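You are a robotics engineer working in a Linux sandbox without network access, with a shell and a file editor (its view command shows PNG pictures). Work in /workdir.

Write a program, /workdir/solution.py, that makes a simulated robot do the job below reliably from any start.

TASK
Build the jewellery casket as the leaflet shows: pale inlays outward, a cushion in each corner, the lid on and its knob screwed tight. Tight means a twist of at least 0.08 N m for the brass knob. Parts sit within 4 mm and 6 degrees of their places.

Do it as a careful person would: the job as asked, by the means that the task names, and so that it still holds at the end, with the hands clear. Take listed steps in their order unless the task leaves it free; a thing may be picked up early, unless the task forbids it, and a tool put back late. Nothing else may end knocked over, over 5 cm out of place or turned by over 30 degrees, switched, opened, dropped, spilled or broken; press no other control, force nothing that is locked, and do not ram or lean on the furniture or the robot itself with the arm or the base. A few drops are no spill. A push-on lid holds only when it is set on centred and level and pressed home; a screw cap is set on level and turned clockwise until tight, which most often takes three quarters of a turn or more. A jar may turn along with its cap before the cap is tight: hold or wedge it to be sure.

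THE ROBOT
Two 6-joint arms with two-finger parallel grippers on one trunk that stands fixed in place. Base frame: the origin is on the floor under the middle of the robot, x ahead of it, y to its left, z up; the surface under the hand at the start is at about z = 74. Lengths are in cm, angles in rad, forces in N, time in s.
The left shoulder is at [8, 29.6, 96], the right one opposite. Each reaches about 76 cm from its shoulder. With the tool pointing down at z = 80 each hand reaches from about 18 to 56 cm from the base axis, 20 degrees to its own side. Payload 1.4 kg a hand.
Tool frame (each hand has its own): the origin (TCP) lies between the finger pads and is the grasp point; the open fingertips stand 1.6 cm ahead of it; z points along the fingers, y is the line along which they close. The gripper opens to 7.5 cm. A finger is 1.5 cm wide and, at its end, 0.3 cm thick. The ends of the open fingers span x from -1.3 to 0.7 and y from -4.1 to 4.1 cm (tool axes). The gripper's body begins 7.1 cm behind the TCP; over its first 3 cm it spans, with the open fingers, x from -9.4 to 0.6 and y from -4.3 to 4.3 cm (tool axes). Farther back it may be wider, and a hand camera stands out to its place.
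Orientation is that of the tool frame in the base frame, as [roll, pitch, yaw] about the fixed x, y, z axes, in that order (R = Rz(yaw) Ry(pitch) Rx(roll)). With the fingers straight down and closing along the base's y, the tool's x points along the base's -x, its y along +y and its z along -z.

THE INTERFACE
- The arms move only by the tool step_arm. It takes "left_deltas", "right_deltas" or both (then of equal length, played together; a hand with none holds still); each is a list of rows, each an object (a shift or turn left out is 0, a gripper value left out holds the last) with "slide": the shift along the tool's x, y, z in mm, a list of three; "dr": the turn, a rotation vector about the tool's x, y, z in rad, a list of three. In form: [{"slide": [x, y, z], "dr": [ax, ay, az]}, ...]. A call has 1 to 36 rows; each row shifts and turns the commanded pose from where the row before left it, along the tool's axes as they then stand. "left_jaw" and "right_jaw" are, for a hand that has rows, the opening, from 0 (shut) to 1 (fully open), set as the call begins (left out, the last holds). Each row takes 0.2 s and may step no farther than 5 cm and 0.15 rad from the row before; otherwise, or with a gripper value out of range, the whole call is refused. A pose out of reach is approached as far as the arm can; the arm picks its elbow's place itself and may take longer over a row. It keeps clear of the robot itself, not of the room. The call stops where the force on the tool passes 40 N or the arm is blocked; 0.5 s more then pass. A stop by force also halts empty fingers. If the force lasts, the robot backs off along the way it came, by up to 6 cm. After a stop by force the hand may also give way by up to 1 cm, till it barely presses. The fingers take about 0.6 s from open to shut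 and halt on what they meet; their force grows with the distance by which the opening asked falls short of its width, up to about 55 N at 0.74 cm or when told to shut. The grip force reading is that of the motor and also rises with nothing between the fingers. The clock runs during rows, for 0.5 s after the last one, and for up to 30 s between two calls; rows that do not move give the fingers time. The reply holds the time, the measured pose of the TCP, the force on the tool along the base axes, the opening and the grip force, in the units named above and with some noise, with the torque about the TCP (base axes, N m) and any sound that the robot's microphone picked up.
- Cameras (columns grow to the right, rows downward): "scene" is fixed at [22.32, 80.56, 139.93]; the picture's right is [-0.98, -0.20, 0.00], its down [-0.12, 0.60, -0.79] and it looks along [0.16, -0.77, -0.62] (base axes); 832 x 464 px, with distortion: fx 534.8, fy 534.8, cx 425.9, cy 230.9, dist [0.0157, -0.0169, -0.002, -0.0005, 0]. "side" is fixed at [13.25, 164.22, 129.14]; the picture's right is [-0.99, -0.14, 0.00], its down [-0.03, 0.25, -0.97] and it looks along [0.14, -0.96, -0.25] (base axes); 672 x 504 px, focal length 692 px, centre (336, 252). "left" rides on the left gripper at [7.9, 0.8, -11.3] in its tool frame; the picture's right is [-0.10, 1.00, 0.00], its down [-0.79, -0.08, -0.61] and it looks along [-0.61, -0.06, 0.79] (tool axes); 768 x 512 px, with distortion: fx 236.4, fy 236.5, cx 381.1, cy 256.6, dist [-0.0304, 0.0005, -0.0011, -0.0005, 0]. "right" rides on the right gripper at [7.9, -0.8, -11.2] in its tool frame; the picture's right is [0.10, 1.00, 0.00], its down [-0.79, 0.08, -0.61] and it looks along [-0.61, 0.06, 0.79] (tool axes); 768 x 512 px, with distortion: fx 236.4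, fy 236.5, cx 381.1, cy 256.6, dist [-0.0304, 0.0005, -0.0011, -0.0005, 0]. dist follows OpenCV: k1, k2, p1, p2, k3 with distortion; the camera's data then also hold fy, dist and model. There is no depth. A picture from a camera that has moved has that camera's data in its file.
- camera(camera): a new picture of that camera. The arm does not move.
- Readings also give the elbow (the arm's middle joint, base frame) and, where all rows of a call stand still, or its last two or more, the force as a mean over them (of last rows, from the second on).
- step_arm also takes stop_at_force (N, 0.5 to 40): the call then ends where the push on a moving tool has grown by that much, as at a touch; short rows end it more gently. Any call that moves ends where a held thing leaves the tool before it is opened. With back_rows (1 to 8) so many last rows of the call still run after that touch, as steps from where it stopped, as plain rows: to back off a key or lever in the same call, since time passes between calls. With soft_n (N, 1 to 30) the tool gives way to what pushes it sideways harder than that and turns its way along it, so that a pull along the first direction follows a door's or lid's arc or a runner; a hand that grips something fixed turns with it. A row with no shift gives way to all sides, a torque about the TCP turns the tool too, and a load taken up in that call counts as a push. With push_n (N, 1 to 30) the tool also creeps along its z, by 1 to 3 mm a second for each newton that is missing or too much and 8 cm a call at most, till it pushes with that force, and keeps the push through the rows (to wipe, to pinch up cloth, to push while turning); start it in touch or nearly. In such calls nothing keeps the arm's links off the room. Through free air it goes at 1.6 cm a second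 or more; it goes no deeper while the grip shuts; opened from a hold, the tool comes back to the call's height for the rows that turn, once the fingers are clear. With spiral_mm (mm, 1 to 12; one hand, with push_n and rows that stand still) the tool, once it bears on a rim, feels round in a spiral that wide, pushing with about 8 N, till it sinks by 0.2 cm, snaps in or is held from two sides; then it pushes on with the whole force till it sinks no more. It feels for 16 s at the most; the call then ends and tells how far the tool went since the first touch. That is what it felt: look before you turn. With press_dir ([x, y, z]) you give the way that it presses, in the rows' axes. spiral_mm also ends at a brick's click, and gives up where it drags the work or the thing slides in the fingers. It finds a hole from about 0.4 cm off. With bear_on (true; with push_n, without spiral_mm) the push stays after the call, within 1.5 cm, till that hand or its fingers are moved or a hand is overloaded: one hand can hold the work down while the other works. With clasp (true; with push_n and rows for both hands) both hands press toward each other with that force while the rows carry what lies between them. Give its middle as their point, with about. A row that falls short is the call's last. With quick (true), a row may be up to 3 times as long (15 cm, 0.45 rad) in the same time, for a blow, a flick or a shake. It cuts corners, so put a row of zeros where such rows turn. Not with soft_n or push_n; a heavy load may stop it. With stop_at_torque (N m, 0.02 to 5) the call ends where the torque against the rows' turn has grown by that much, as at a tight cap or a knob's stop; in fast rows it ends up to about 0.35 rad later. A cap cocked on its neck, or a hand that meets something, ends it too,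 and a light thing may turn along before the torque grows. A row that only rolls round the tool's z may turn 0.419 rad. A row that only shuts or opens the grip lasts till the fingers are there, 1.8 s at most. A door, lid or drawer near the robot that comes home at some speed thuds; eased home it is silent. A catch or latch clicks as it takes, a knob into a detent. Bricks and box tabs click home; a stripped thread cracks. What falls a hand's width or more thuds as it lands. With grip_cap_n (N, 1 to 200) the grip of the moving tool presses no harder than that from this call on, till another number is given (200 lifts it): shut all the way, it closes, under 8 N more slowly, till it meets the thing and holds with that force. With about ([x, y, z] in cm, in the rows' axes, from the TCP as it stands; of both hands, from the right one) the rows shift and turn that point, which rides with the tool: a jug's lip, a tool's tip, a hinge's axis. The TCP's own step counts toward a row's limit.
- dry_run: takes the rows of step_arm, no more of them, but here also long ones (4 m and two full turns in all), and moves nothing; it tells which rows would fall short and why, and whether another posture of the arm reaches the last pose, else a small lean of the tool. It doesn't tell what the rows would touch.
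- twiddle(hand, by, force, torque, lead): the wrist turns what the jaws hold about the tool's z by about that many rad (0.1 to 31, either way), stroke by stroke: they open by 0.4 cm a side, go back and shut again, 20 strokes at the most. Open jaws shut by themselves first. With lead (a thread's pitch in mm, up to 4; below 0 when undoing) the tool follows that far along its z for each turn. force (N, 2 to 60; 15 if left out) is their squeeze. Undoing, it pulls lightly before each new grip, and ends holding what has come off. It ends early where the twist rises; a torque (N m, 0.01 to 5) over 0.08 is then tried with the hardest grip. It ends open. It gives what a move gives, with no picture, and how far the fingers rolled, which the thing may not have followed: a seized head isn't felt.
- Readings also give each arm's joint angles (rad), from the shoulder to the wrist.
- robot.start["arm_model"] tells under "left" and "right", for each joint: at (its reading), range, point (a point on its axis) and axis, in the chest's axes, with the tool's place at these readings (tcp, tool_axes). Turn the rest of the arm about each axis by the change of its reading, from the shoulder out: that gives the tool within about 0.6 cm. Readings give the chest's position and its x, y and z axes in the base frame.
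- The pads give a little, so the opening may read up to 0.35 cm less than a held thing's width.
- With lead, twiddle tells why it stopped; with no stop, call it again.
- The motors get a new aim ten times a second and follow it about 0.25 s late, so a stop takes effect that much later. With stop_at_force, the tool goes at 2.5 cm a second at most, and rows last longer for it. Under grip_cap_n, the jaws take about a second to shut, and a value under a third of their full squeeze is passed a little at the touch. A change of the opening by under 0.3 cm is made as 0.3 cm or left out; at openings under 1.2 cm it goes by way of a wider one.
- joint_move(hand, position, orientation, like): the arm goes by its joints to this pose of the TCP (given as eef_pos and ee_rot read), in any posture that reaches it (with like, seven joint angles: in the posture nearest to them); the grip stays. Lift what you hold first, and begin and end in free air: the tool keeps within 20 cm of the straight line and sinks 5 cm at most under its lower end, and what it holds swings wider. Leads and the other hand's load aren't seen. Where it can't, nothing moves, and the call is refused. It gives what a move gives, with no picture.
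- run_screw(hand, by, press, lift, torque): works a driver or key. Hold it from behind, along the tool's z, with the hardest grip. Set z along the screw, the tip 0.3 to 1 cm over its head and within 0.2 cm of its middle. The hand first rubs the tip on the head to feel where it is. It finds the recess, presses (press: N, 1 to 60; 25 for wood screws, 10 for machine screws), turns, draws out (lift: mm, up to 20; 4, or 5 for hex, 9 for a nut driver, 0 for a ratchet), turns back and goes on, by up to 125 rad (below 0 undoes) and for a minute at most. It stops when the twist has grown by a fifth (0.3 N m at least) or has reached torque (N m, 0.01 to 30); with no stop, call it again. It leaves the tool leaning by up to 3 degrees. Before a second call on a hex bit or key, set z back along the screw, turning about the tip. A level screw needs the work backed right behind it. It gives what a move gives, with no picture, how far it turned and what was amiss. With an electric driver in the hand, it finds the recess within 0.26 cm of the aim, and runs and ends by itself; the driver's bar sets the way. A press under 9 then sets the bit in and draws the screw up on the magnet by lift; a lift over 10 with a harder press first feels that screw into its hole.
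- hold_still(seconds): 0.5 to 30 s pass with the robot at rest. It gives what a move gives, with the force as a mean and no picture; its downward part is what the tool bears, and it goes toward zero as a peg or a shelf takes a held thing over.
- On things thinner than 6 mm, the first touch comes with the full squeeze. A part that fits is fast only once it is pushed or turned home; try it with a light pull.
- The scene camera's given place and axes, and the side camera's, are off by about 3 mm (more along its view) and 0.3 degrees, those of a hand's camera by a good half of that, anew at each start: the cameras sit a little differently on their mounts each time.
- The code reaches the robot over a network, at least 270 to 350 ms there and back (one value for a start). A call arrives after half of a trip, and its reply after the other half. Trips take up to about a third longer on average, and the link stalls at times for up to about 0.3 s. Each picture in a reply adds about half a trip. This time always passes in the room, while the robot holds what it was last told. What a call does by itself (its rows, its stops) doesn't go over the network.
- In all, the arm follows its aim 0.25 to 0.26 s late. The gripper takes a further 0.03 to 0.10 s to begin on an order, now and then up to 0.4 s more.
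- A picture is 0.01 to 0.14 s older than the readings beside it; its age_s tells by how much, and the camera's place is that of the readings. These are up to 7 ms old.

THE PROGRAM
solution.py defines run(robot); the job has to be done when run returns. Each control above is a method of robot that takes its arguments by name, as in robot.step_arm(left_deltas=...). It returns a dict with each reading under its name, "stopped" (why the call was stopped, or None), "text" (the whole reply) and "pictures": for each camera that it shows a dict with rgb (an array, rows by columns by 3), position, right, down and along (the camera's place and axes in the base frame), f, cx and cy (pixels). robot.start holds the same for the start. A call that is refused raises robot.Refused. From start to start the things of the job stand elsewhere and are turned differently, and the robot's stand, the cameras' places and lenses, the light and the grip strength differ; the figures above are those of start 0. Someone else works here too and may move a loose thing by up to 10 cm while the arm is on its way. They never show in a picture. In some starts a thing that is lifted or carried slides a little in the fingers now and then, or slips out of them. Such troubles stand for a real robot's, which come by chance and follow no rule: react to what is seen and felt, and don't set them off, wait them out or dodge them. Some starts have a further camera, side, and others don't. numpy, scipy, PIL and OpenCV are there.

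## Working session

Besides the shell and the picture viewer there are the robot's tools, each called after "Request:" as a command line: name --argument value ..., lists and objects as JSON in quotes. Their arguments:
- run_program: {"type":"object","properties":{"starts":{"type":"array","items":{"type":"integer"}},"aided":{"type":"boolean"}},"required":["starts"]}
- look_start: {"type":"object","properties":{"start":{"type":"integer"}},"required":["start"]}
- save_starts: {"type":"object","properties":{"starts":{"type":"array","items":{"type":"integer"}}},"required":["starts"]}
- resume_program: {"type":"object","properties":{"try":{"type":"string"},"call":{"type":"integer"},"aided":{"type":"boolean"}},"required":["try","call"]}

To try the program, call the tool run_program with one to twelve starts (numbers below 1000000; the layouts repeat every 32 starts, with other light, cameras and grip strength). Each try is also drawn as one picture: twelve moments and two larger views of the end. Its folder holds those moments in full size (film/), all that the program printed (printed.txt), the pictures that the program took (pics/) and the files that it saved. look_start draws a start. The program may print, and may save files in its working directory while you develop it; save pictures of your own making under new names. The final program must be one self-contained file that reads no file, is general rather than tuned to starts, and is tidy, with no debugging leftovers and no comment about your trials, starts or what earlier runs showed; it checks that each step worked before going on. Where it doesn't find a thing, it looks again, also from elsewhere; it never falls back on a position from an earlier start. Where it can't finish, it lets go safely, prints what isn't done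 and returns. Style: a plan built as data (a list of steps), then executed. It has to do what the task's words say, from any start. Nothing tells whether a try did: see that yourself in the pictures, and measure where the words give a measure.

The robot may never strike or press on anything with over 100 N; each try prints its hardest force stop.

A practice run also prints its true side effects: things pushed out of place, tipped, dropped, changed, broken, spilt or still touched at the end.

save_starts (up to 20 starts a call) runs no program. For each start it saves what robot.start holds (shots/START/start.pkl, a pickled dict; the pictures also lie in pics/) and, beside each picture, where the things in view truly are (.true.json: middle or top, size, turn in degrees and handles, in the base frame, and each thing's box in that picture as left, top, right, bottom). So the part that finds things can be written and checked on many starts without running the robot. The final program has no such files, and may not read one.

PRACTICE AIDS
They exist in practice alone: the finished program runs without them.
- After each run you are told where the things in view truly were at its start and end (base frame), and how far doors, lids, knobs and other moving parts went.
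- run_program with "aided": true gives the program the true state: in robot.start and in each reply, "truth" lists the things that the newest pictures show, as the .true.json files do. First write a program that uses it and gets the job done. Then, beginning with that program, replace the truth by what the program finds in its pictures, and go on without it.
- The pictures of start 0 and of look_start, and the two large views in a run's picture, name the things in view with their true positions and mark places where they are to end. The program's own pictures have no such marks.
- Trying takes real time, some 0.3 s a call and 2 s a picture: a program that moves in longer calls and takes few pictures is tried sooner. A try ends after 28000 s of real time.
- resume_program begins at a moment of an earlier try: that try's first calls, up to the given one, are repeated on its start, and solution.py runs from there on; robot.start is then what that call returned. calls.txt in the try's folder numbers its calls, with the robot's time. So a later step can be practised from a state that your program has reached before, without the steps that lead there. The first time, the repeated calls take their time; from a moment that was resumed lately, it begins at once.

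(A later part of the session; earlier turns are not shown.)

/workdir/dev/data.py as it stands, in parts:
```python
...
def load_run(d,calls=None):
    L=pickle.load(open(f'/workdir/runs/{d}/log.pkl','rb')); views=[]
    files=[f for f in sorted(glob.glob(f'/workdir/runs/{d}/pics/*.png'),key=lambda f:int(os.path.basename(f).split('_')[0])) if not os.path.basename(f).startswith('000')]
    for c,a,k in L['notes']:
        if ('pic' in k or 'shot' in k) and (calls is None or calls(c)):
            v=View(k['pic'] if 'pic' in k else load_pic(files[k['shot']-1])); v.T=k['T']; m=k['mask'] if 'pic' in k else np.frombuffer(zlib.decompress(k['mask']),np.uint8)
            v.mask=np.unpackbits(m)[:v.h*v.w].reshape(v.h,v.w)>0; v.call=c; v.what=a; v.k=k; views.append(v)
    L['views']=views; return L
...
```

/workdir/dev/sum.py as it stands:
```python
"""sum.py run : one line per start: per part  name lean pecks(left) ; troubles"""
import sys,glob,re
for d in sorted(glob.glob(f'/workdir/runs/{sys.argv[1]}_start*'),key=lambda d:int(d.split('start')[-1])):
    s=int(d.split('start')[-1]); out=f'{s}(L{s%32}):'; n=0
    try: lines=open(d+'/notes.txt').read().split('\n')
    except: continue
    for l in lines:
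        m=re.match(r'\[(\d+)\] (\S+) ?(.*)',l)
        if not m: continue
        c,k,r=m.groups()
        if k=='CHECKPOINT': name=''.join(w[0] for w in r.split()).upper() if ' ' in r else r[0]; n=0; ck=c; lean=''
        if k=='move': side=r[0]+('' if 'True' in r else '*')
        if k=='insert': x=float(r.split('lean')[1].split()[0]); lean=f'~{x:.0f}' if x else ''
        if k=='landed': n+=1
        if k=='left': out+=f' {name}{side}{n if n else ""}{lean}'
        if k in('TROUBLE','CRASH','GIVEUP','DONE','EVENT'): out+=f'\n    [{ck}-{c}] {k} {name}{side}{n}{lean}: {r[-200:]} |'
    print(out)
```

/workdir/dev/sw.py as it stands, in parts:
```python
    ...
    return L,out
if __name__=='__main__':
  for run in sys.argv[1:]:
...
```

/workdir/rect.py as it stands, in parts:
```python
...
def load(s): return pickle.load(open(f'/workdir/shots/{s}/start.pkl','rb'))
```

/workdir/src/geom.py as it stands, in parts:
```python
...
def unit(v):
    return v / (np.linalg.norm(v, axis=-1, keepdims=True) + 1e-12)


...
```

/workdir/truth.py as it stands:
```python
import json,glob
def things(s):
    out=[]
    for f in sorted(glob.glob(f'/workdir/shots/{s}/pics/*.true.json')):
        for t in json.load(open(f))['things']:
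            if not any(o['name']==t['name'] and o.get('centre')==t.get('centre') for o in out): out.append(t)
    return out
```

Request:
run_program --starts '[0,3,22,26,11,23]'

```text
start 0: the program ran to its end; ended at 1540 s after 1021 calls; force stops 0; side effects: none; picture: runs/024_start0/film.png
truly, at the start (base frame, cm): corner post middle [40.5, 25.8, 78.2], turned 7.0 degrees; corner post middle [26.6, 26.7, 78.2], turned -94.0 degrees; corner post middle [22.3, 26.8, 77.1], turned -10.0 degrees; corner post middle [23.7, -16.6, 77.1], turned -48.0 degrees; long side panel middle [53.4, 34.5, 77.6], turned -90.0 degrees; long side panel middle [49.1, 34.5, 77.6], turned -90.0 degrees; short end panel middle [44.8, 34.5, 77.6], turned -90.0 degrees; short end panel middle [40.5, 34.5, 77.6], turned -90.0 degrees; long divider middle [36.2, 34.5, 76.8], turned -90.0 degrees; cross divider middle [31.9, 34.5, 76.8], turned -90.0 degrees; cross divider middle [27.6, 34.5, 76.8], turned -90.0 degrees; red velvet cushion middle [37.4, -18.9, 76.5], turned 177.0 degrees; red velvet cushion middle [28.7, -28.7, 76.0], turned 53.0 degrees; red velvet cushion middle [25.0, -7.8, 76.5], turned 69.0 degrees; red velvet cushion middle [23.4, 8.8, 76.2], turned 131.0 degrees; casket lid middle [48.7, -15.0, 77.5], turned -90.0 degrees
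truly, at the end (base frame, cm): corner post middle [50.6, 1.9, 78.6], turned -90.0 degrees; corner post middle [39.3, 2.0, 78.6], turned 180.0 degrees; corner post middle [39.4, 18.0, 78.6], turned 90.0 degrees; corner post middle [50.6, 18.0, 78.6], turned 0.0 degrees; long side panel middle [39.3, 10.0, 79.2], turned -90.0 degrees; long side panel middle [50.6, 9.9, 79.2], turned 90.0 degrees; short end panel middle [44.9, 2.0, 79.2], turned 0.0 degrees; short end panel middle [45.0, 18.0, 79.2], turned 180.0 degrees; long divider middle [44.9, 9.9, 78.4], turned -91.0 degrees; cross divider middle [44.9, 12.5, 78.4], turned 0.0 degrees; cross divider middle [44.9, 7.4, 78.4], turned 0.0 degrees; red velvet cushion middle [48.0, 4.8, 78.1], turned 179.0 degrees; red velvet cushion middle [42.5, 4.8, 78.1], turned 90.0 degrees; red velvet cushion middle [47.7, 15.2, 78.1], turned 0.0 degrees; red velvet cushion middle [42.6, 15.4, 78.1], turned 91.0 degrees; casket lid middle [48.7, -15.0, 77.5], turned -90.0 degrees

start 3: the program ran to its end; ended at 1096 s after 760 calls; force stops 0; side effects: none; picture: runs/024_start3/film.png
truly, at the start (base frame, cm): corner post middle [26.8, 10.6, 77.1], turned 128.0 degrees; corner post middle [27.0, 1.5, 77.1], turned -111.0 degrees; corner post middle [31.1, -7.4, 78.2], turned 57.0 degrees; corner post middle [36.1, 14.5, 78.2], turned 32.0 degrees; long side panel middle [58.4, 24.5, 77.6], turned -90.0 degrees; long side panel middle [54.1, 24.5, 77.6], turned -90.0 degrees; short end panel middle [49.8, 24.5, 77.6], turned -90.0 degrees; short end panel middle [45.5, 24.5, 77.6], turned -90.0 degrees; long divider middle [41.2, 24.5, 76.8], turned -90.0 degrees; cross divider middle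 [36.9, 24.5, 76.8], turned -90.0 degrees; cross divider middle [32.6, 24.5, 76.8], turned -90.0 degrees; red velvet cushion middle [34.5, -38.0, 76.2], turned -117.0 degrees; red velvet cushion middle [42.6, -24.7, 76.5], turned -143.0 degrees; red velvet cushion middle [27.2, -21.2, 75.9], turned 161.0 degrees; red velvet cushion middle [30.9, -30.6, 76.5], turned 178.0 degrees; casket lid middle [53.7, -25.0, 77.5], turned -90.0 degrees
truly, at the end (base frame, cm): corner post middle [44.4, -8.0, 78.6], turned -180.0 degrees; corner post middle [44.3, 8.0, 78.6], turned 90.0 degrees; corner post middle [55.6, -8.0, 78.6], turned -90.0 degrees; corner post middle [55.6, 8.0, 78.6], turned 0.0 degrees; long side panel middle [39.5, 12.2, 77.6], turned 0.0 degrees; long side panel middle [55.6, 0.1, 79.2], turned 90.0 degrees; short end panel middle [49.8, 24.5, 77.6], turned -90.0 degrees; short end panel middle [45.5, 24.5, 77.6], turned -90.0 degrees; long divider middle [41.2, 24.5, 76.8], turned -90.0 degrees; cross divider middle [36.9, 24.5, 76.8], turned -90.0 degrees; cross divider middle [32.6, 24.5, 76.8], turned -90.0 degrees; red velvet cushion middle [34.5, -38.1, 76.2], turned -115.0 degrees; red velvet cushion middle [42.6, -24.7, 76.5], turned -143.0 degrees; red velvet cushion middle [27.2, -21.2, 75.9], turned 161.0 degrees; red velvet cushion middle [30.9, -30.6, 76.5], turned 178.0 degrees; casket lid middle [53.7, -25.0, 77.5], turned -90.0 degrees

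start 22: the program ran to its end; ended at 2304 s after 1572 calls; force stops 0; side effects: none; picture: runs/024_start22/film.png
truly, at the start (base frame, cm): corner post middle [22.0, 19.7, 77.1], turned -117.0 degrees; corner post middle [33.5, 14.0, 78.2], turned 134.0 degrees; corner post middle [32.1, 18.2, 78.2], turned 85.0 degrees; corner post middle [33.1, -5.7, 78.2], turned 154.0 degrees; long side panel middle [53.4, 34.5, 77.6], turned -90.0 degrees; long side panel middle [49.1, 34.5, 77.6], turned -90.0 degrees; short end panel middle [44.8, 34.5, 77.6], turned -90.0 degrees; short end panel middle [40.5, 34.5, 77.6], turned -90.0 degrees; long divider middle [36.2, 34.5, 76.8], turned -90.0 degrees; cross divider middle [31.9, 34.5, 76.8], turned -90.0 degrees; cross divider middle [27.6, 34.5, 76.8], turned -90.0 degrees; red velvet cushion middle [38.3, -28.8, 76.0], turned -34.0 degrees; red velvet cushion middle [34.3, -11.7, 76.5], turned -85.0 degrees; red velvet cushion middle [26.3, -2.8, 76.5], turned 121.0 degrees; red velvet cushion middle [24.6, -17.1, 76.5], turned 47.0 degrees; casket lid middle [48.7, -15.0, 77.5], turned -90.0 degrees
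truly, at the end (base frame, cm): corner post middle [50.5, 18.1, 78.6], turned 0.0 degrees; corner post middle [39.3, 18.1, 78.6], turned 90.0 degrees; corner post middle [39.3, 2.0, 78.6], turned 180.0 degrees; corner post middle [50.6, 2.1, 78.6], turned -90.0 degrees; long side panel middle [50.6, 10.0, 79.2], turned 90.0 degrees; long side panel middle [39.3, 10.1, 79.2], turned -90.0 degrees; short end panel middle [45.0, 2.0, 79.2], turned 0.0 degrees; short end panel middle [44.9, 18.1, 79.2], turned -180.0 degrees; long divider middle [45.0, 10.1, 78.4], turned -90.0 degrees; cross divider middle [45.0, 7.5, 78.4], turned 0.0 degrees; cross divider middle [44.9, 12.7, 78.4], turned 0.0 degrees; red velvet cushion middle [42.6, 4.9, 78.1], turned 90.0 degrees; red velvet cushion middle [47.7, 5.0, 78.1], turned -91.0 degrees; red velvet cushion middle [47.7, 15.4, 78.1], turned -2.0 degrees; red velvet cushion middle [41.9, 15.1, 78.1], turned -90.0 degrees; casket lid middle [48.7, -15.0, 77.5], turned -90.0 degrees

start 26: the program ran to its end; ended at 2130 s after 1475 calls; force stops 0; side effects: none; picture: runs/024_start26/film.png
truly, at the start (base frame, cm): corner post middle [25.6, 6.7, 78.2], turned 39.0 degrees; corner post middle [24.5, 16.6, 78.2], turned -55.0 degrees; corner post middle [39.3, 20.0, 78.2], turned 176.0 degrees; corner post middle [40.6, -33.1, 77.1], turned -20.0 degrees; long side panel middle [53.4, 29.5, 77.6], turned -90.0 degrees; long side panel middle [49.1, 29.5, 77.6], turned -90.0 degrees; short end panel middle [44.8, 29.5, 77.6], turned -90.0 degrees; short end panel middle [40.5, 29.5, 77.6], turned -90.0 degrees; long divider middle [36.2, 29.5, 76.8], turned -90.0 degrees; cross divider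 middle [31.9, 29.5, 76.8], turned -90.0 degrees; cross divider middle [27.6, 29.5, 76.8], turned -90.0 degrees; red velvet cushion middle [36.3, -16.0, 76.5], turned -90.0 degrees; red velvet cushion middle [36.3, -24.5, 76.5], turned -90.0 degrees; red velvet cushion middle [27.5, -33.0, 76.2], turned 119.0 degrees; red velvet cushion middle [29.5, -17.9, 76.5], turned -149.0 degrees; casket lid middle [48.7, -20.0, 77.5], turned -90.0 degrees
truly, at the end (base frame, cm): corner post middle [39.4, 13.1, 78.6], turned 91.0 degrees; corner post middle [50.7, 13.0, 78.6], turned 0.0 degrees; corner post middle [39.4, -2.9, 78.6], turned -178.0 degrees; corner post middle [50.6, -3.0, 78.6], turned -90.0 degrees; long side panel middle [50.6, 5.0, 79.2], turned 89.0 degrees; long side panel middle [39.4, 5.1, 79.2], turned -91.0 degrees; short end panel middle [44.9, -3.0, 79.2], turned -1.0 degrees; short end panel middle [45.1, 13.1, 79.2], turned 179.0 degrees; long divider middle [45.0, 5.1, 78.4], turned -91.0 degrees; cross divider middle [45.0, 7.7, 78.4], turned 0.0 degrees; cross divider middle [45.0, 2.5, 78.4], turned 0.0 degrees; red velvet cushion middle [47.8, 10.4, 78.1], turned 175.0 degrees; red velvet cushion middle [42.5, 0.1, 78.1], turned 1.0 degrees; red velvet cushion middle [47.7, -0.2, 78.1], turned -91.0 degrees; red velvet cushion middle [42.2, 10.1, 78.1], turned -180.0 degrees; casket lid middle [45.0, 5.1, 82.1], turned -92.0 degrees

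start 11: the program ran to its end; ended at 731 s after 465 calls; force stops 0; side effects: none; picture: runs/024_start11/film.png
truly, at the start (base frame, cm): corner post middle [55.7, 32.9, 78.2], turned 67.0 degrees; corner post middle [62.1, -12.4, 78.2], turned 172.0 degrees; corner post middle [45.1, -7.8, 78.2], turned -41.0 degrees; corner post middle [40.2, -32.8, 78.2], turned 73.0 degrees; long side panel middle [63.4, 24.5, 77.6], turned -90.0 degrees; long side panel middle [59.1, 24.5, 77.6], turned -90.0 degrees; short end panel middle [54.8, 24.5, 77.6], turned -90.0 degrees; short end panel middle [50.5, 24.5, 77.6], turned -90.0 degrees; long divider middle [46.2, 24.5, 76.8], turned -90.0 degrees; cross divider middle [41.9, 24.5, 76.8], turned -90.0 degrees; cross divider middle [37.6, 24.5, 76.8], turned -90.0 degrees; red velvet cushion middle [34.7, -5.0, 76.5], turned 88.0 degrees; red velvet cushion middle [47.8, -39.3, 75.9], turned -75.0 degrees; red velvet cushion middle [37.1, -27.1, 76.5], turned -69.0 degrees; red velvet cushion middle [41.1, -38.9, 76.0], turned -171.0 degrees; casket lid middle [58.7, -25.0, 77.5], turned -90.0 degrees
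truly, at the end (base frame, cm): corner post middle [55.7, 32.9, 78.2], turned 67.0 degrees; corner post middle [62.1, -12.4, 78.2], turned 172.0 degrees; corner post middle [38.8, -17.8, 76.0], turned -177.0 degrees; corner post middle [40.2, -32.8, 78.2], turned 73.0 degrees; long side panel middle [63.4, 24.5, 77.6], turned -90.0 degrees; long side panel middle [59.1, 24.5, 77.6], turned -90.0 degrees; short end panel middle [54.8, 24.5, 77.6], turned -90.0 degrees; short end panel middle [50.5, 24.5, 77.6], turned -90.0 degrees; long divider middle [46.2, 24.5, 76.8], turned -90.0 degrees; cross divider middle [41.9, 24.5, 76.8], turned -90.0 degrees; cross divider middle [37.6, 24.5, 76.8], turned -90.0 degrees; red velvet cushion middle [34.7, -5.0, 76.5], turned 88.0 degrees; red velvet cushion middle [47.8, -39.3, 75.9], turned -75.0 degrees; red velvet cushion middle [37.1, -27.1, 76.5], turned -69.0 degrees; red velvet cushion middle [41.1, -39.0, 76.0], turned -171.0 degrees; casket lid middle [58.7, -25.0, 77.5], turned -90.0 degrees

start 23: the program ran to its end; ended at 991 s after 621 calls; force stops 0; side effects: none; picture: runs/024_start23/film.png
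truly, at the start (base frame, cm): corner post middle [51.2, 19.8, 78.2], turned 178.0 degrees; corner post middle [32.3, -13.5, 77.1], turned -35.0 degrees; corner post middle [32.7, 8.6, 77.1], turned 54.0 degrees; corner post middle [46.5, -33.5, 77.1], turned 2.0 degrees; long side panel middle [63.4, 29.5, 77.6], turned -90.0 degrees; long side panel middle [59.1, 29.5, 77.6], turned -90.0 degrees; short end panel middle [54.8, 29.5, 77.6], turned -90.0 degrees; short end panel middle [50.5, 29.5, 77.6], turned -90.0 degrees; long divider middle [46.2, 29.5, 76.8], turned -90.0 degrees; cross divider middle [41.9, 29.5, 76.8], turned -90.0 degrees; cross divider middle [37.6, 29.5, 76.8], turned -90.0 degrees; red velvet cushion middle [47.3, -25.4, 76.5], turned -17.0 degrees; red velvet cushion middle [43.6, -2.7, 76.5], turned 11.0 degrees; red velvet cushion middle [44.8, -8.8, 76.5], turned -89.0 degrees; red velvet cushion middle [36.6, -31.4, 76.5], turned 81.0 degrees; casket lid middle [58.7, -20.0, 77.5], turned -90.0 degrees
truly, at the end (base frame, cm): corner post middle [48.8, 13.2, 78.6], turned 91.0 degrees; corner post middle [60.0, 13.3, 78.6], turned 1.0 degrees; corner post middle [49.0, -2.9, 78.6], turned -179.0 degrees; corner post middle [60.2, -2.7, 78.6], turned -89.0 degrees; long side panel middle [48.9, 5.4, 81.6], turned -90.0 degrees; long side panel middle [58.4, 29.8, 77.6], turned -89.0 degrees; short end panel middle [54.1, 29.7, 77.6], turned -89.0 degrees; short end panel middle [49.8, 29.7, 77.6], turned -89.0 degrees; long divider middle [45.5, 29.6, 76.8], turned -89.0 degrees; cross divider middle [41.2, 29.6, 76.8], turned -89.0 degrees; cross divider middle [36.9, 29.5, 76.8], turned -89.0 degrees; red velvet cushion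 middle [47.2, -25.2, 76.5], turned -16.0 degrees; red velvet cushion middle [43.3, -2.6, 76.5], turned 12.0 degrees; red velvet cushion middle [44.5, -8.7, 76.5], turned -88.0 degrees; red velvet cushion middle [36.6, -31.4, 76.5], turned 82.0 degrees; casket lid middle [58.6, -19.7, 77.5], turned -89.0 degrees
```

```bash
cd /workdir; python dev/sum.py 024 | cut -c1-330
```

```text
0(L0):
    [31-34] TROUBLE pr0: the right arm would not be let there |
    [36-37] TROUBLE pr0: the right arm would not be let there |
    [39-42] TROUBLE pl*0: the left arm would not be let there | pl14 pl1 pl12 pl1 LPl1 LPl1 SPl1 SPl1 LDl2 CDl2 CDl1 cr cl cr cl
    [830-866] TROUBLE cl0: the cushion has not gone all the way down |
    [868-897] TROUBLE cl0: no cushion is found that a hand can bring to its place |
    [899-928] TROUBLE cl0: no cushion is found that a hand can bring to its place |
    [930-959] TROUBLE cl0: no cushion is found that a hand can bring to its place |
    [961-990] TROUBLE cl0: no cushion is found that a hand can bring to its place |
    [992-1021] TROUBLE cl0: no cushion is found that a hand can bring to its place |
    [992-1021] CRASH cl0:  File "/workdir/src/job.py", line 60, in advance |     raise Trouble(f'no {name} is found that a hand can bring to its place') | hand.Trouble: no cushion is found that a hand can bring to its place |  |
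3(L3): pr3 pl22
    [286-292] TROUBLE pr0: the post lies otherwise than it seemed |
    [294-321] EVENT pr0: slid 0.237 0.341 [-7.1   0.15  2.74 -0.21 23.71  0.03] |
    [294-405] EVENT pr12: slid 0.154 0.291 [  6.05   0.09   1.61   0.17 -21.74  -0.01] | pr14
    [426-432] TROUBLE pl0: the post lies otherwise than it seemed | pl9 LPl1~10
    [585-606] EVENT LPl0: slid 0.088 0.228 [-0.28  0.02  1.35  0.03 20.14  0.17] |
    [585-610] EVENT LPl0: slid 0.156 0.263 [  0.83   0.22 -11.61   0.32 -22.32   0.11] |
    [585-729] TROUBLE LPl5: the long panel does not go in | LPl5
    [585-760] CRASH LPl5: ^^^^^^^^^^^^^^ |   File "/workdir/src/work.py", line 295, in place |     raise Trouble(f'the {body.name} has not gone all the way down') | hand.Trouble: the long panel has not gone all the way down |  |
11(L11):
    [31-443] TROUBLE pr40: the post does not go in | pr40
    [31-465] CRASH pr40: ^^^^^^^^^^^^^^^^^^^^ |   File "/workdir/src/work.py", line 295, in place |     raise Trouble(f'the {body.name} has not gone all the way down') | hand.Trouble: the post has not gone all the way down |  |
22(L22):
    [31-465] TROUBLE pr40: the post does not go in | pr40 pl16 pl11
    [787-804] EVENT pl0: slid 0.169 0.255 [-1.   -0.08  2.33  0.16  0.07 -0.12] | pl7 pl1 LPl1 LPl1 SPl1 SPl1 LDl1
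    [1165-1183] EVENT CDl0: slid 0.041 0.178 [ 0.02  0.06 -1.21  0.08 11.73  0.08] |
    [1165-1187] EVENT CDl0: slid 0.082 0.179 [ -0.44  -0.13   1.54  -0.07 -12.44  -0.18] | CDl2 CDl1 cl
    [1274-1310] TROUBLE cl0: the cushion has not gone all the way down | cl
    [1346-1371] TROUBLE cr0: the fingers did not close on the cushion |
    [1373-1380] TROUBLE cr0: the cushion is not where it was seen | cl
    [1417-1446] TROUBLE cl0: no cushion is found that a hand can bring to its place | cr
    [1512-1541] TROUBLE cr0: no cushion is found that a hand can bring to its place |
    [1543-1572] TROUBLE cr0: no cushion is found that a hand can bring to its place |
    [1543-1572] CRASH cr0:  File "/workdir/src/job.py", line 60, in advance |     raise Trouble(f'no {name} is found that a hand can bring to its place') | hand.Trouble: no cushion is found that a hand can bring to its place |  |
23(L23):
    [31-53] EVENT pl0: slid 0.243 0.372 [ 1.5   0.06  1.72  0.02 -0.26 -0.03] | pl1 pr9 pl1 pr5
    [321-330] TROUBLE LPl0: the long panel is not where it was seen |
    [332-350] EVENT LPl0: slid 0.082 0.19 [ -4.82   0.01 -10.54   0.26  -7.44  -0.05] |
    [332-447] EVENT LPl12~2: slid 0.107 0.213 [ 4.22 -0.03 15.3  -0.29  7.51  0.05] | LPl13~2
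    [468-497] TROUBLE LPl0: no long panel is found that a hand can bring to its place |
    [499-528] TROUBLE LPl0: no long panel is found that a hand can bring to its place |
    [530-559] TROUBLE LPl0: no long panel is found that a hand can bring to its place |
    [561-590] TROUBLE LPl0: no long panel is found that a hand can bring to its place |
    [592-621] TROUBLE LPl0: no long panel is found that a hand can bring to its place |
    [592-621] CRASH LPl0: le "/workdir/src/job.py", line 60, in advance |     raise Trouble(f'no {name} is found that a hand can bring to its place') | hand.Trouble: no long panel is found that a hand can bring to its place |  |
26(L26): pl4 pr1 pl2 pl1 LPl2
    [212-260] TROUBLE LPl2: the long panel has not gone all the way down | LPl1 LPl1 SPl1 SPl1 LDl2
    [514-531] EVENT CDl0: slid 0.07 0.191 [ 1.67 -0.26 -1.92  0.23  0.09  0.37] | CDl16 CDl1 cl cr
    [811-832] EVENT cl0: slid 0.137 0.419 [ 0.76 -0.17  4.01  0.11  0.01 -0.13] | cl cr lr1
    [921-1313] TROUBLE kl1: the knob does not get tight | kl1
    [1344-1351] TROUBLE kl0: the knob is not where it was seen |
    [1353-1382] TROUBLE kl0: no knob is found that a hand can bring to its place |
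    [1384-1413] TROUBLE kl0: no knob is found that a hand can bring to its place |
    [1415-1444] TROUBLE kl0: no knob is found that a hand can bring to its place |
    [1446-1475] TROUBLE kl0: no knob is found that a hand can bring to its place |
    [1446-1475] CRASH kl0: |   File "/workdir/src/job.py", line 60, in advance |     raise Trouble(f'no {name} is found that a hand can bring to its place') | hand.Trouble: no knob is found that a hand can bring to its place |  |
```

```bash
cd /workdir/dev; cat > pk.py <<'E'
"""pk.py run kind : per insertion, the landings (mm) in tool-aligned axes"""
from data import *
import glob
def inserts(d):
    L=pickle.load(open(d+'/log.pkl','rb')); out=[]; cur=None; T=None
    for c,a,k in L['notes']:
        if a[0]=='move': side=a[1]; tool=a[-1]; seat=a[3]
        if a[0]=='look': T=k['T']
        if a[0]=='insert': cur=dict(c=c,name=a[1],side=side,tool=tool,q=a[5],land=[],ok=False,seat=seat); out.append(cur)
        if a[0]=='landed' and len(a)>4: cur['land'].append((c,a[2],a[4],a[6])); cur['pose']=k['pose']; cur['T']=T
        if a[0]=='sunk' and a[2]<1.5: cur['ok']=True; cur['sunk']=a[3]
    return out
if __name__=='__main__':
  for d in sorted(sum([glob.glob(f'/workdir/runs/{r}_start*') for r in sys.argv[1].split(',')],[])):
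    for I in inserts(d):
        if I['name']!=sys.argv[2] or not I['land']: continue
        R=I['pose'][:3,:3]; ax=unit((I['T'][:3,3]-I['pose'][:3,3])*(1,1,0)); M=np.array([ax,np.cross(Z,ax)])@R[:,:2]
        E=np.array([l[2] for l in I['land']]); W=np.array([l[1] for l in I['land']])
        print(d.split('/')[-1][1:].replace('start',''),I['c'],I['side'][0],'pitch',round(I['tool'][1]),'yaw',round(I['tool'][2]),'n',len(E),'OK' if I['ok'] else '--','last(cam,side)',(M@E[-1,:2]).round(1),'sunk',(M@I['sunk'][:2]).round(1) if I['ok'] else '','scat',(E[:,:2]-W[:,:2]).std(0).round(1),'z',np.median(E[:,2]).round(1),'yaw',np.median(E[:,5]).round(1))
E
python pk.py 021,024 post
```

```text
21_0 58 l pitch -20 yaw -90 n 2 OK last(cam,side) [-0.2  0.4] sunk [-0.5  0.4] scat [0.2 0.2] z -3.2 yaw -0.1
21_0 98 l pitch -5 yaw -90 n 9 OK last(cam,side) [-0.1  0.2] sunk [-0.   0.1] scat [0.4 0.5] z -1.3 yaw -0.4
21_0 183 l pitch 10 yaw -90 n 4 OK last(cam,side) [0.2 0.8] sunk [0.2 0.7] scat [0.3 0.3] z -1.0 yaw 0.0
21_0 233 l pitch 10 yaw 90 n 2 OK last(cam,side) [-0.3 -0.3] sunk [-0.2 -0.2] scat [0.1 0. ] z -3.7 yaw -0.2
21_22 53 r pitch -30 yaw 90 n 18 -- last(cam,side) [ 3.8 -6.9] sunk  scat [1.8 2.4] z -0.3 yaw 0.4
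21_26 59 l pitch -5 yaw -90 n 4 OK last(cam,side) [-0.2  0.3] sunk [-0.1  0.4] scat [0.1 0.2] z -1.5 yaw 0.0
21_26 108 r pitch -20 yaw 0 n 18 OK last(cam,side) [-0.3  0.4] sunk [-0.5  0.3] scat [0.6 0.7] z -1.1 yaw -0.0
21_26 302 l pitch 0 yaw -90 n 4 OK last(cam,side) [-0.2  0.4] sunk [-0.1  0.5] scat [0.1 0.4] z -1.0 yaw 0.1
21_26 350 l pitch -5 yaw -90 n 14 OK last(cam,side) [ 0.8 -0.3] sunk [ 1.  -0.1] scat [1.4 0.9] z -5.8 yaw -0.0
21_3 52 r pitch 15 yaw -90 n 10 OK last(cam,side) [-0.4 -1. ] sunk [-0.3 -1. ] scat [0.6 0.7] z -0.6 yaw 0.2
21_3 180 l pitch -25 yaw 0 n 27 OK last(cam,side) [-0.9  0. ] sunk [-1.   0.2] scat [0.6 0.5] z -0.4 yaw -0.1
21_3 432 r pitch -5 yaw 0 n 1 OK last(cam,side) [0.3 0.4] sunk [0.3 0.2] scat [0. 0.] z -2.7 yaw 0.4
21_3 477 l pitch -5 yaw -90 n 11 OK last(cam,side) [-0.1  0.2] sunk [-0.3  0.1] scat [0.3 0.7] z -1.0 yaw -0.2
24_0 65 l pitch -10 yaw 0 n 14 OK last(cam,side) [-0.1  0.3] sunk [0. 0.] scat [0.5 0.5] z -1.3 yaw -0.1
24_0 185 l pitch -5 yaw 0 n 1 OK last(cam,side) [ 0.3 -0.2] sunk [ 0.3 -0.2] scat [0. 0.] z -5.2 yaw 0.2
24_0 226 l pitch -25 yaw -90 n 12 OK last(cam,side) [-0.8  0.3] sunk [-0.9  0.5] scat [0.7 0.5] z -1.2 yaw -0.0
24_0 344 l pitch 10 yaw 90 n 1 OK last(cam,side) [-0.1 -0.5] sunk [-0.  -0.4] scat [0. 0.] z -7.0 yaw -0.2
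24_11 54 r pitch -30 yaw 0 n 40 -- last(cam,side) [0.5 0.8] sunk  scat [0.8 1. ] z -0.6 yaw 0.1
24_22 55 r pitch -30 yaw 90 n 40 -- last(cam,side) [0.4 1. ] sunk  scat [0.8 1.3] z -0.9 yaw -0.1
24_22 514 l pitch -15 yaw 0 n 16 OK last(cam,side) [ 0.6 -0.2] sunk [ 0.5 -0.1] scat [0.9 1. ] z -0.5 yaw -0.1
24_22 681 l pitch 5 yaw 90 n 11 OK last(cam,side) [-0.5 -0.1] sunk [-0.3  0.1] scat [0.5 0.2] z -1.1 yaw -0.3
24_22 808 l pitch -15 yaw 0 n 7 OK last(cam,side) [-0.9 -0.8] sunk [-1.5  0. ] scat [0.7 0.4] z -2.4 yaw -0.1
24_22 903 l pitch 0 yaw -90 n 1 OK last(cam,side) [-0.2  0.7] sunk [-0.1  0.7] scat [0. 0.] z -3.8 yaw -0.1
24_23 53 l pitch -25 yaw 0 n 1 OK last(cam,side) [ 0.  -0.1] sunk [-0.4  0.3] scat [0. 0.] z -5.9 yaw -0.0
24_23 99 r pitch -35 yaw 0 n 9 OK last(cam,side) [-0.1  0.1] sunk [-0.3  0.2] scat [0.4 0.4] z -0.8 yaw -0.0
24_23 210 l pitch -5 yaw -90 n 1 OK last(cam,side) [0.9 0.4] sunk [1.  0.3] scat [0. 0.] z -4.4 yaw 0.1
24_23 251 r pitch -15 yaw 90 n 5 OK last(cam,side) [ 0.2 -0.3] sunk [ 0.3 -0.3] scat [0.3 0.2] z -0.6 yaw -0.3
24_26 52 l pitch -10 yaw 0 n 4 OK last(cam,side) [ 0.2 -0.2] sunk [ 0.2 -0.1] scat [0.3 0.6] z -0.7 yaw 0.1
24_26 109 r pitch -20 yaw 0 n 1 OK last(cam,side) [-0.4 -0.2] sunk [-0.3 -0.3] scat [0. 0.] z -4.0 yaw 0.2
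24_26 150 l pitch 0 yaw 0 n 2 OK last(cam,side) [ 0.7 -0.1] sunk [ 0.6 -0. ] scat [0.  0.3] z -2.5 yaw -0.1
24_26 191 l pitch -5 yaw 0 n 1 OK last(cam,side) [0.2 0.3] sunk [0.3 0.1] scat [0. 0.] z -3.7 yaw 0.2
24_3 54 r pitch 15 yaw -90 n 3 OK last(cam,side) [-0.3  0.4] sunk [-0.3  0.4] scat [0.4 0.3] z -1.6 yaw 0.1
24_3 107 l pitch -25 yaw 0 n 22 OK last(cam,side) [-0.3  0. ] sunk [-0.1  0.1] scat [0.5 0.5] z -0.5 yaw -0.1
24_3 317 r pitch -5 yaw 90 n 14 OK last(cam,side) [-2.  -0.3] sunk [-1.3 -0. ] scat [0.5 0.6] z 0.2 yaw -0.3
24_3 457 l pitch 15 yaw -90 n 9 OK last(cam,side) [0.4 0.7] sunk [0.4 0.5] scat [0.6 0.5] z -0.8 yaw 0.0
```

```bash
cd /workdir; wc -l src/*.py
```

```text
  191 src/arm.py
   42 src/devtools.py
  233 src/find.py
  102 src/geom.py
  236 src/hand.py
   98 src/job.py
   73 src/kit.py
  206 src/plan.py
   67 src/room.py
  243 src/see.py
  113 src/solid.py
  313 src/work.py
 1917 total
```

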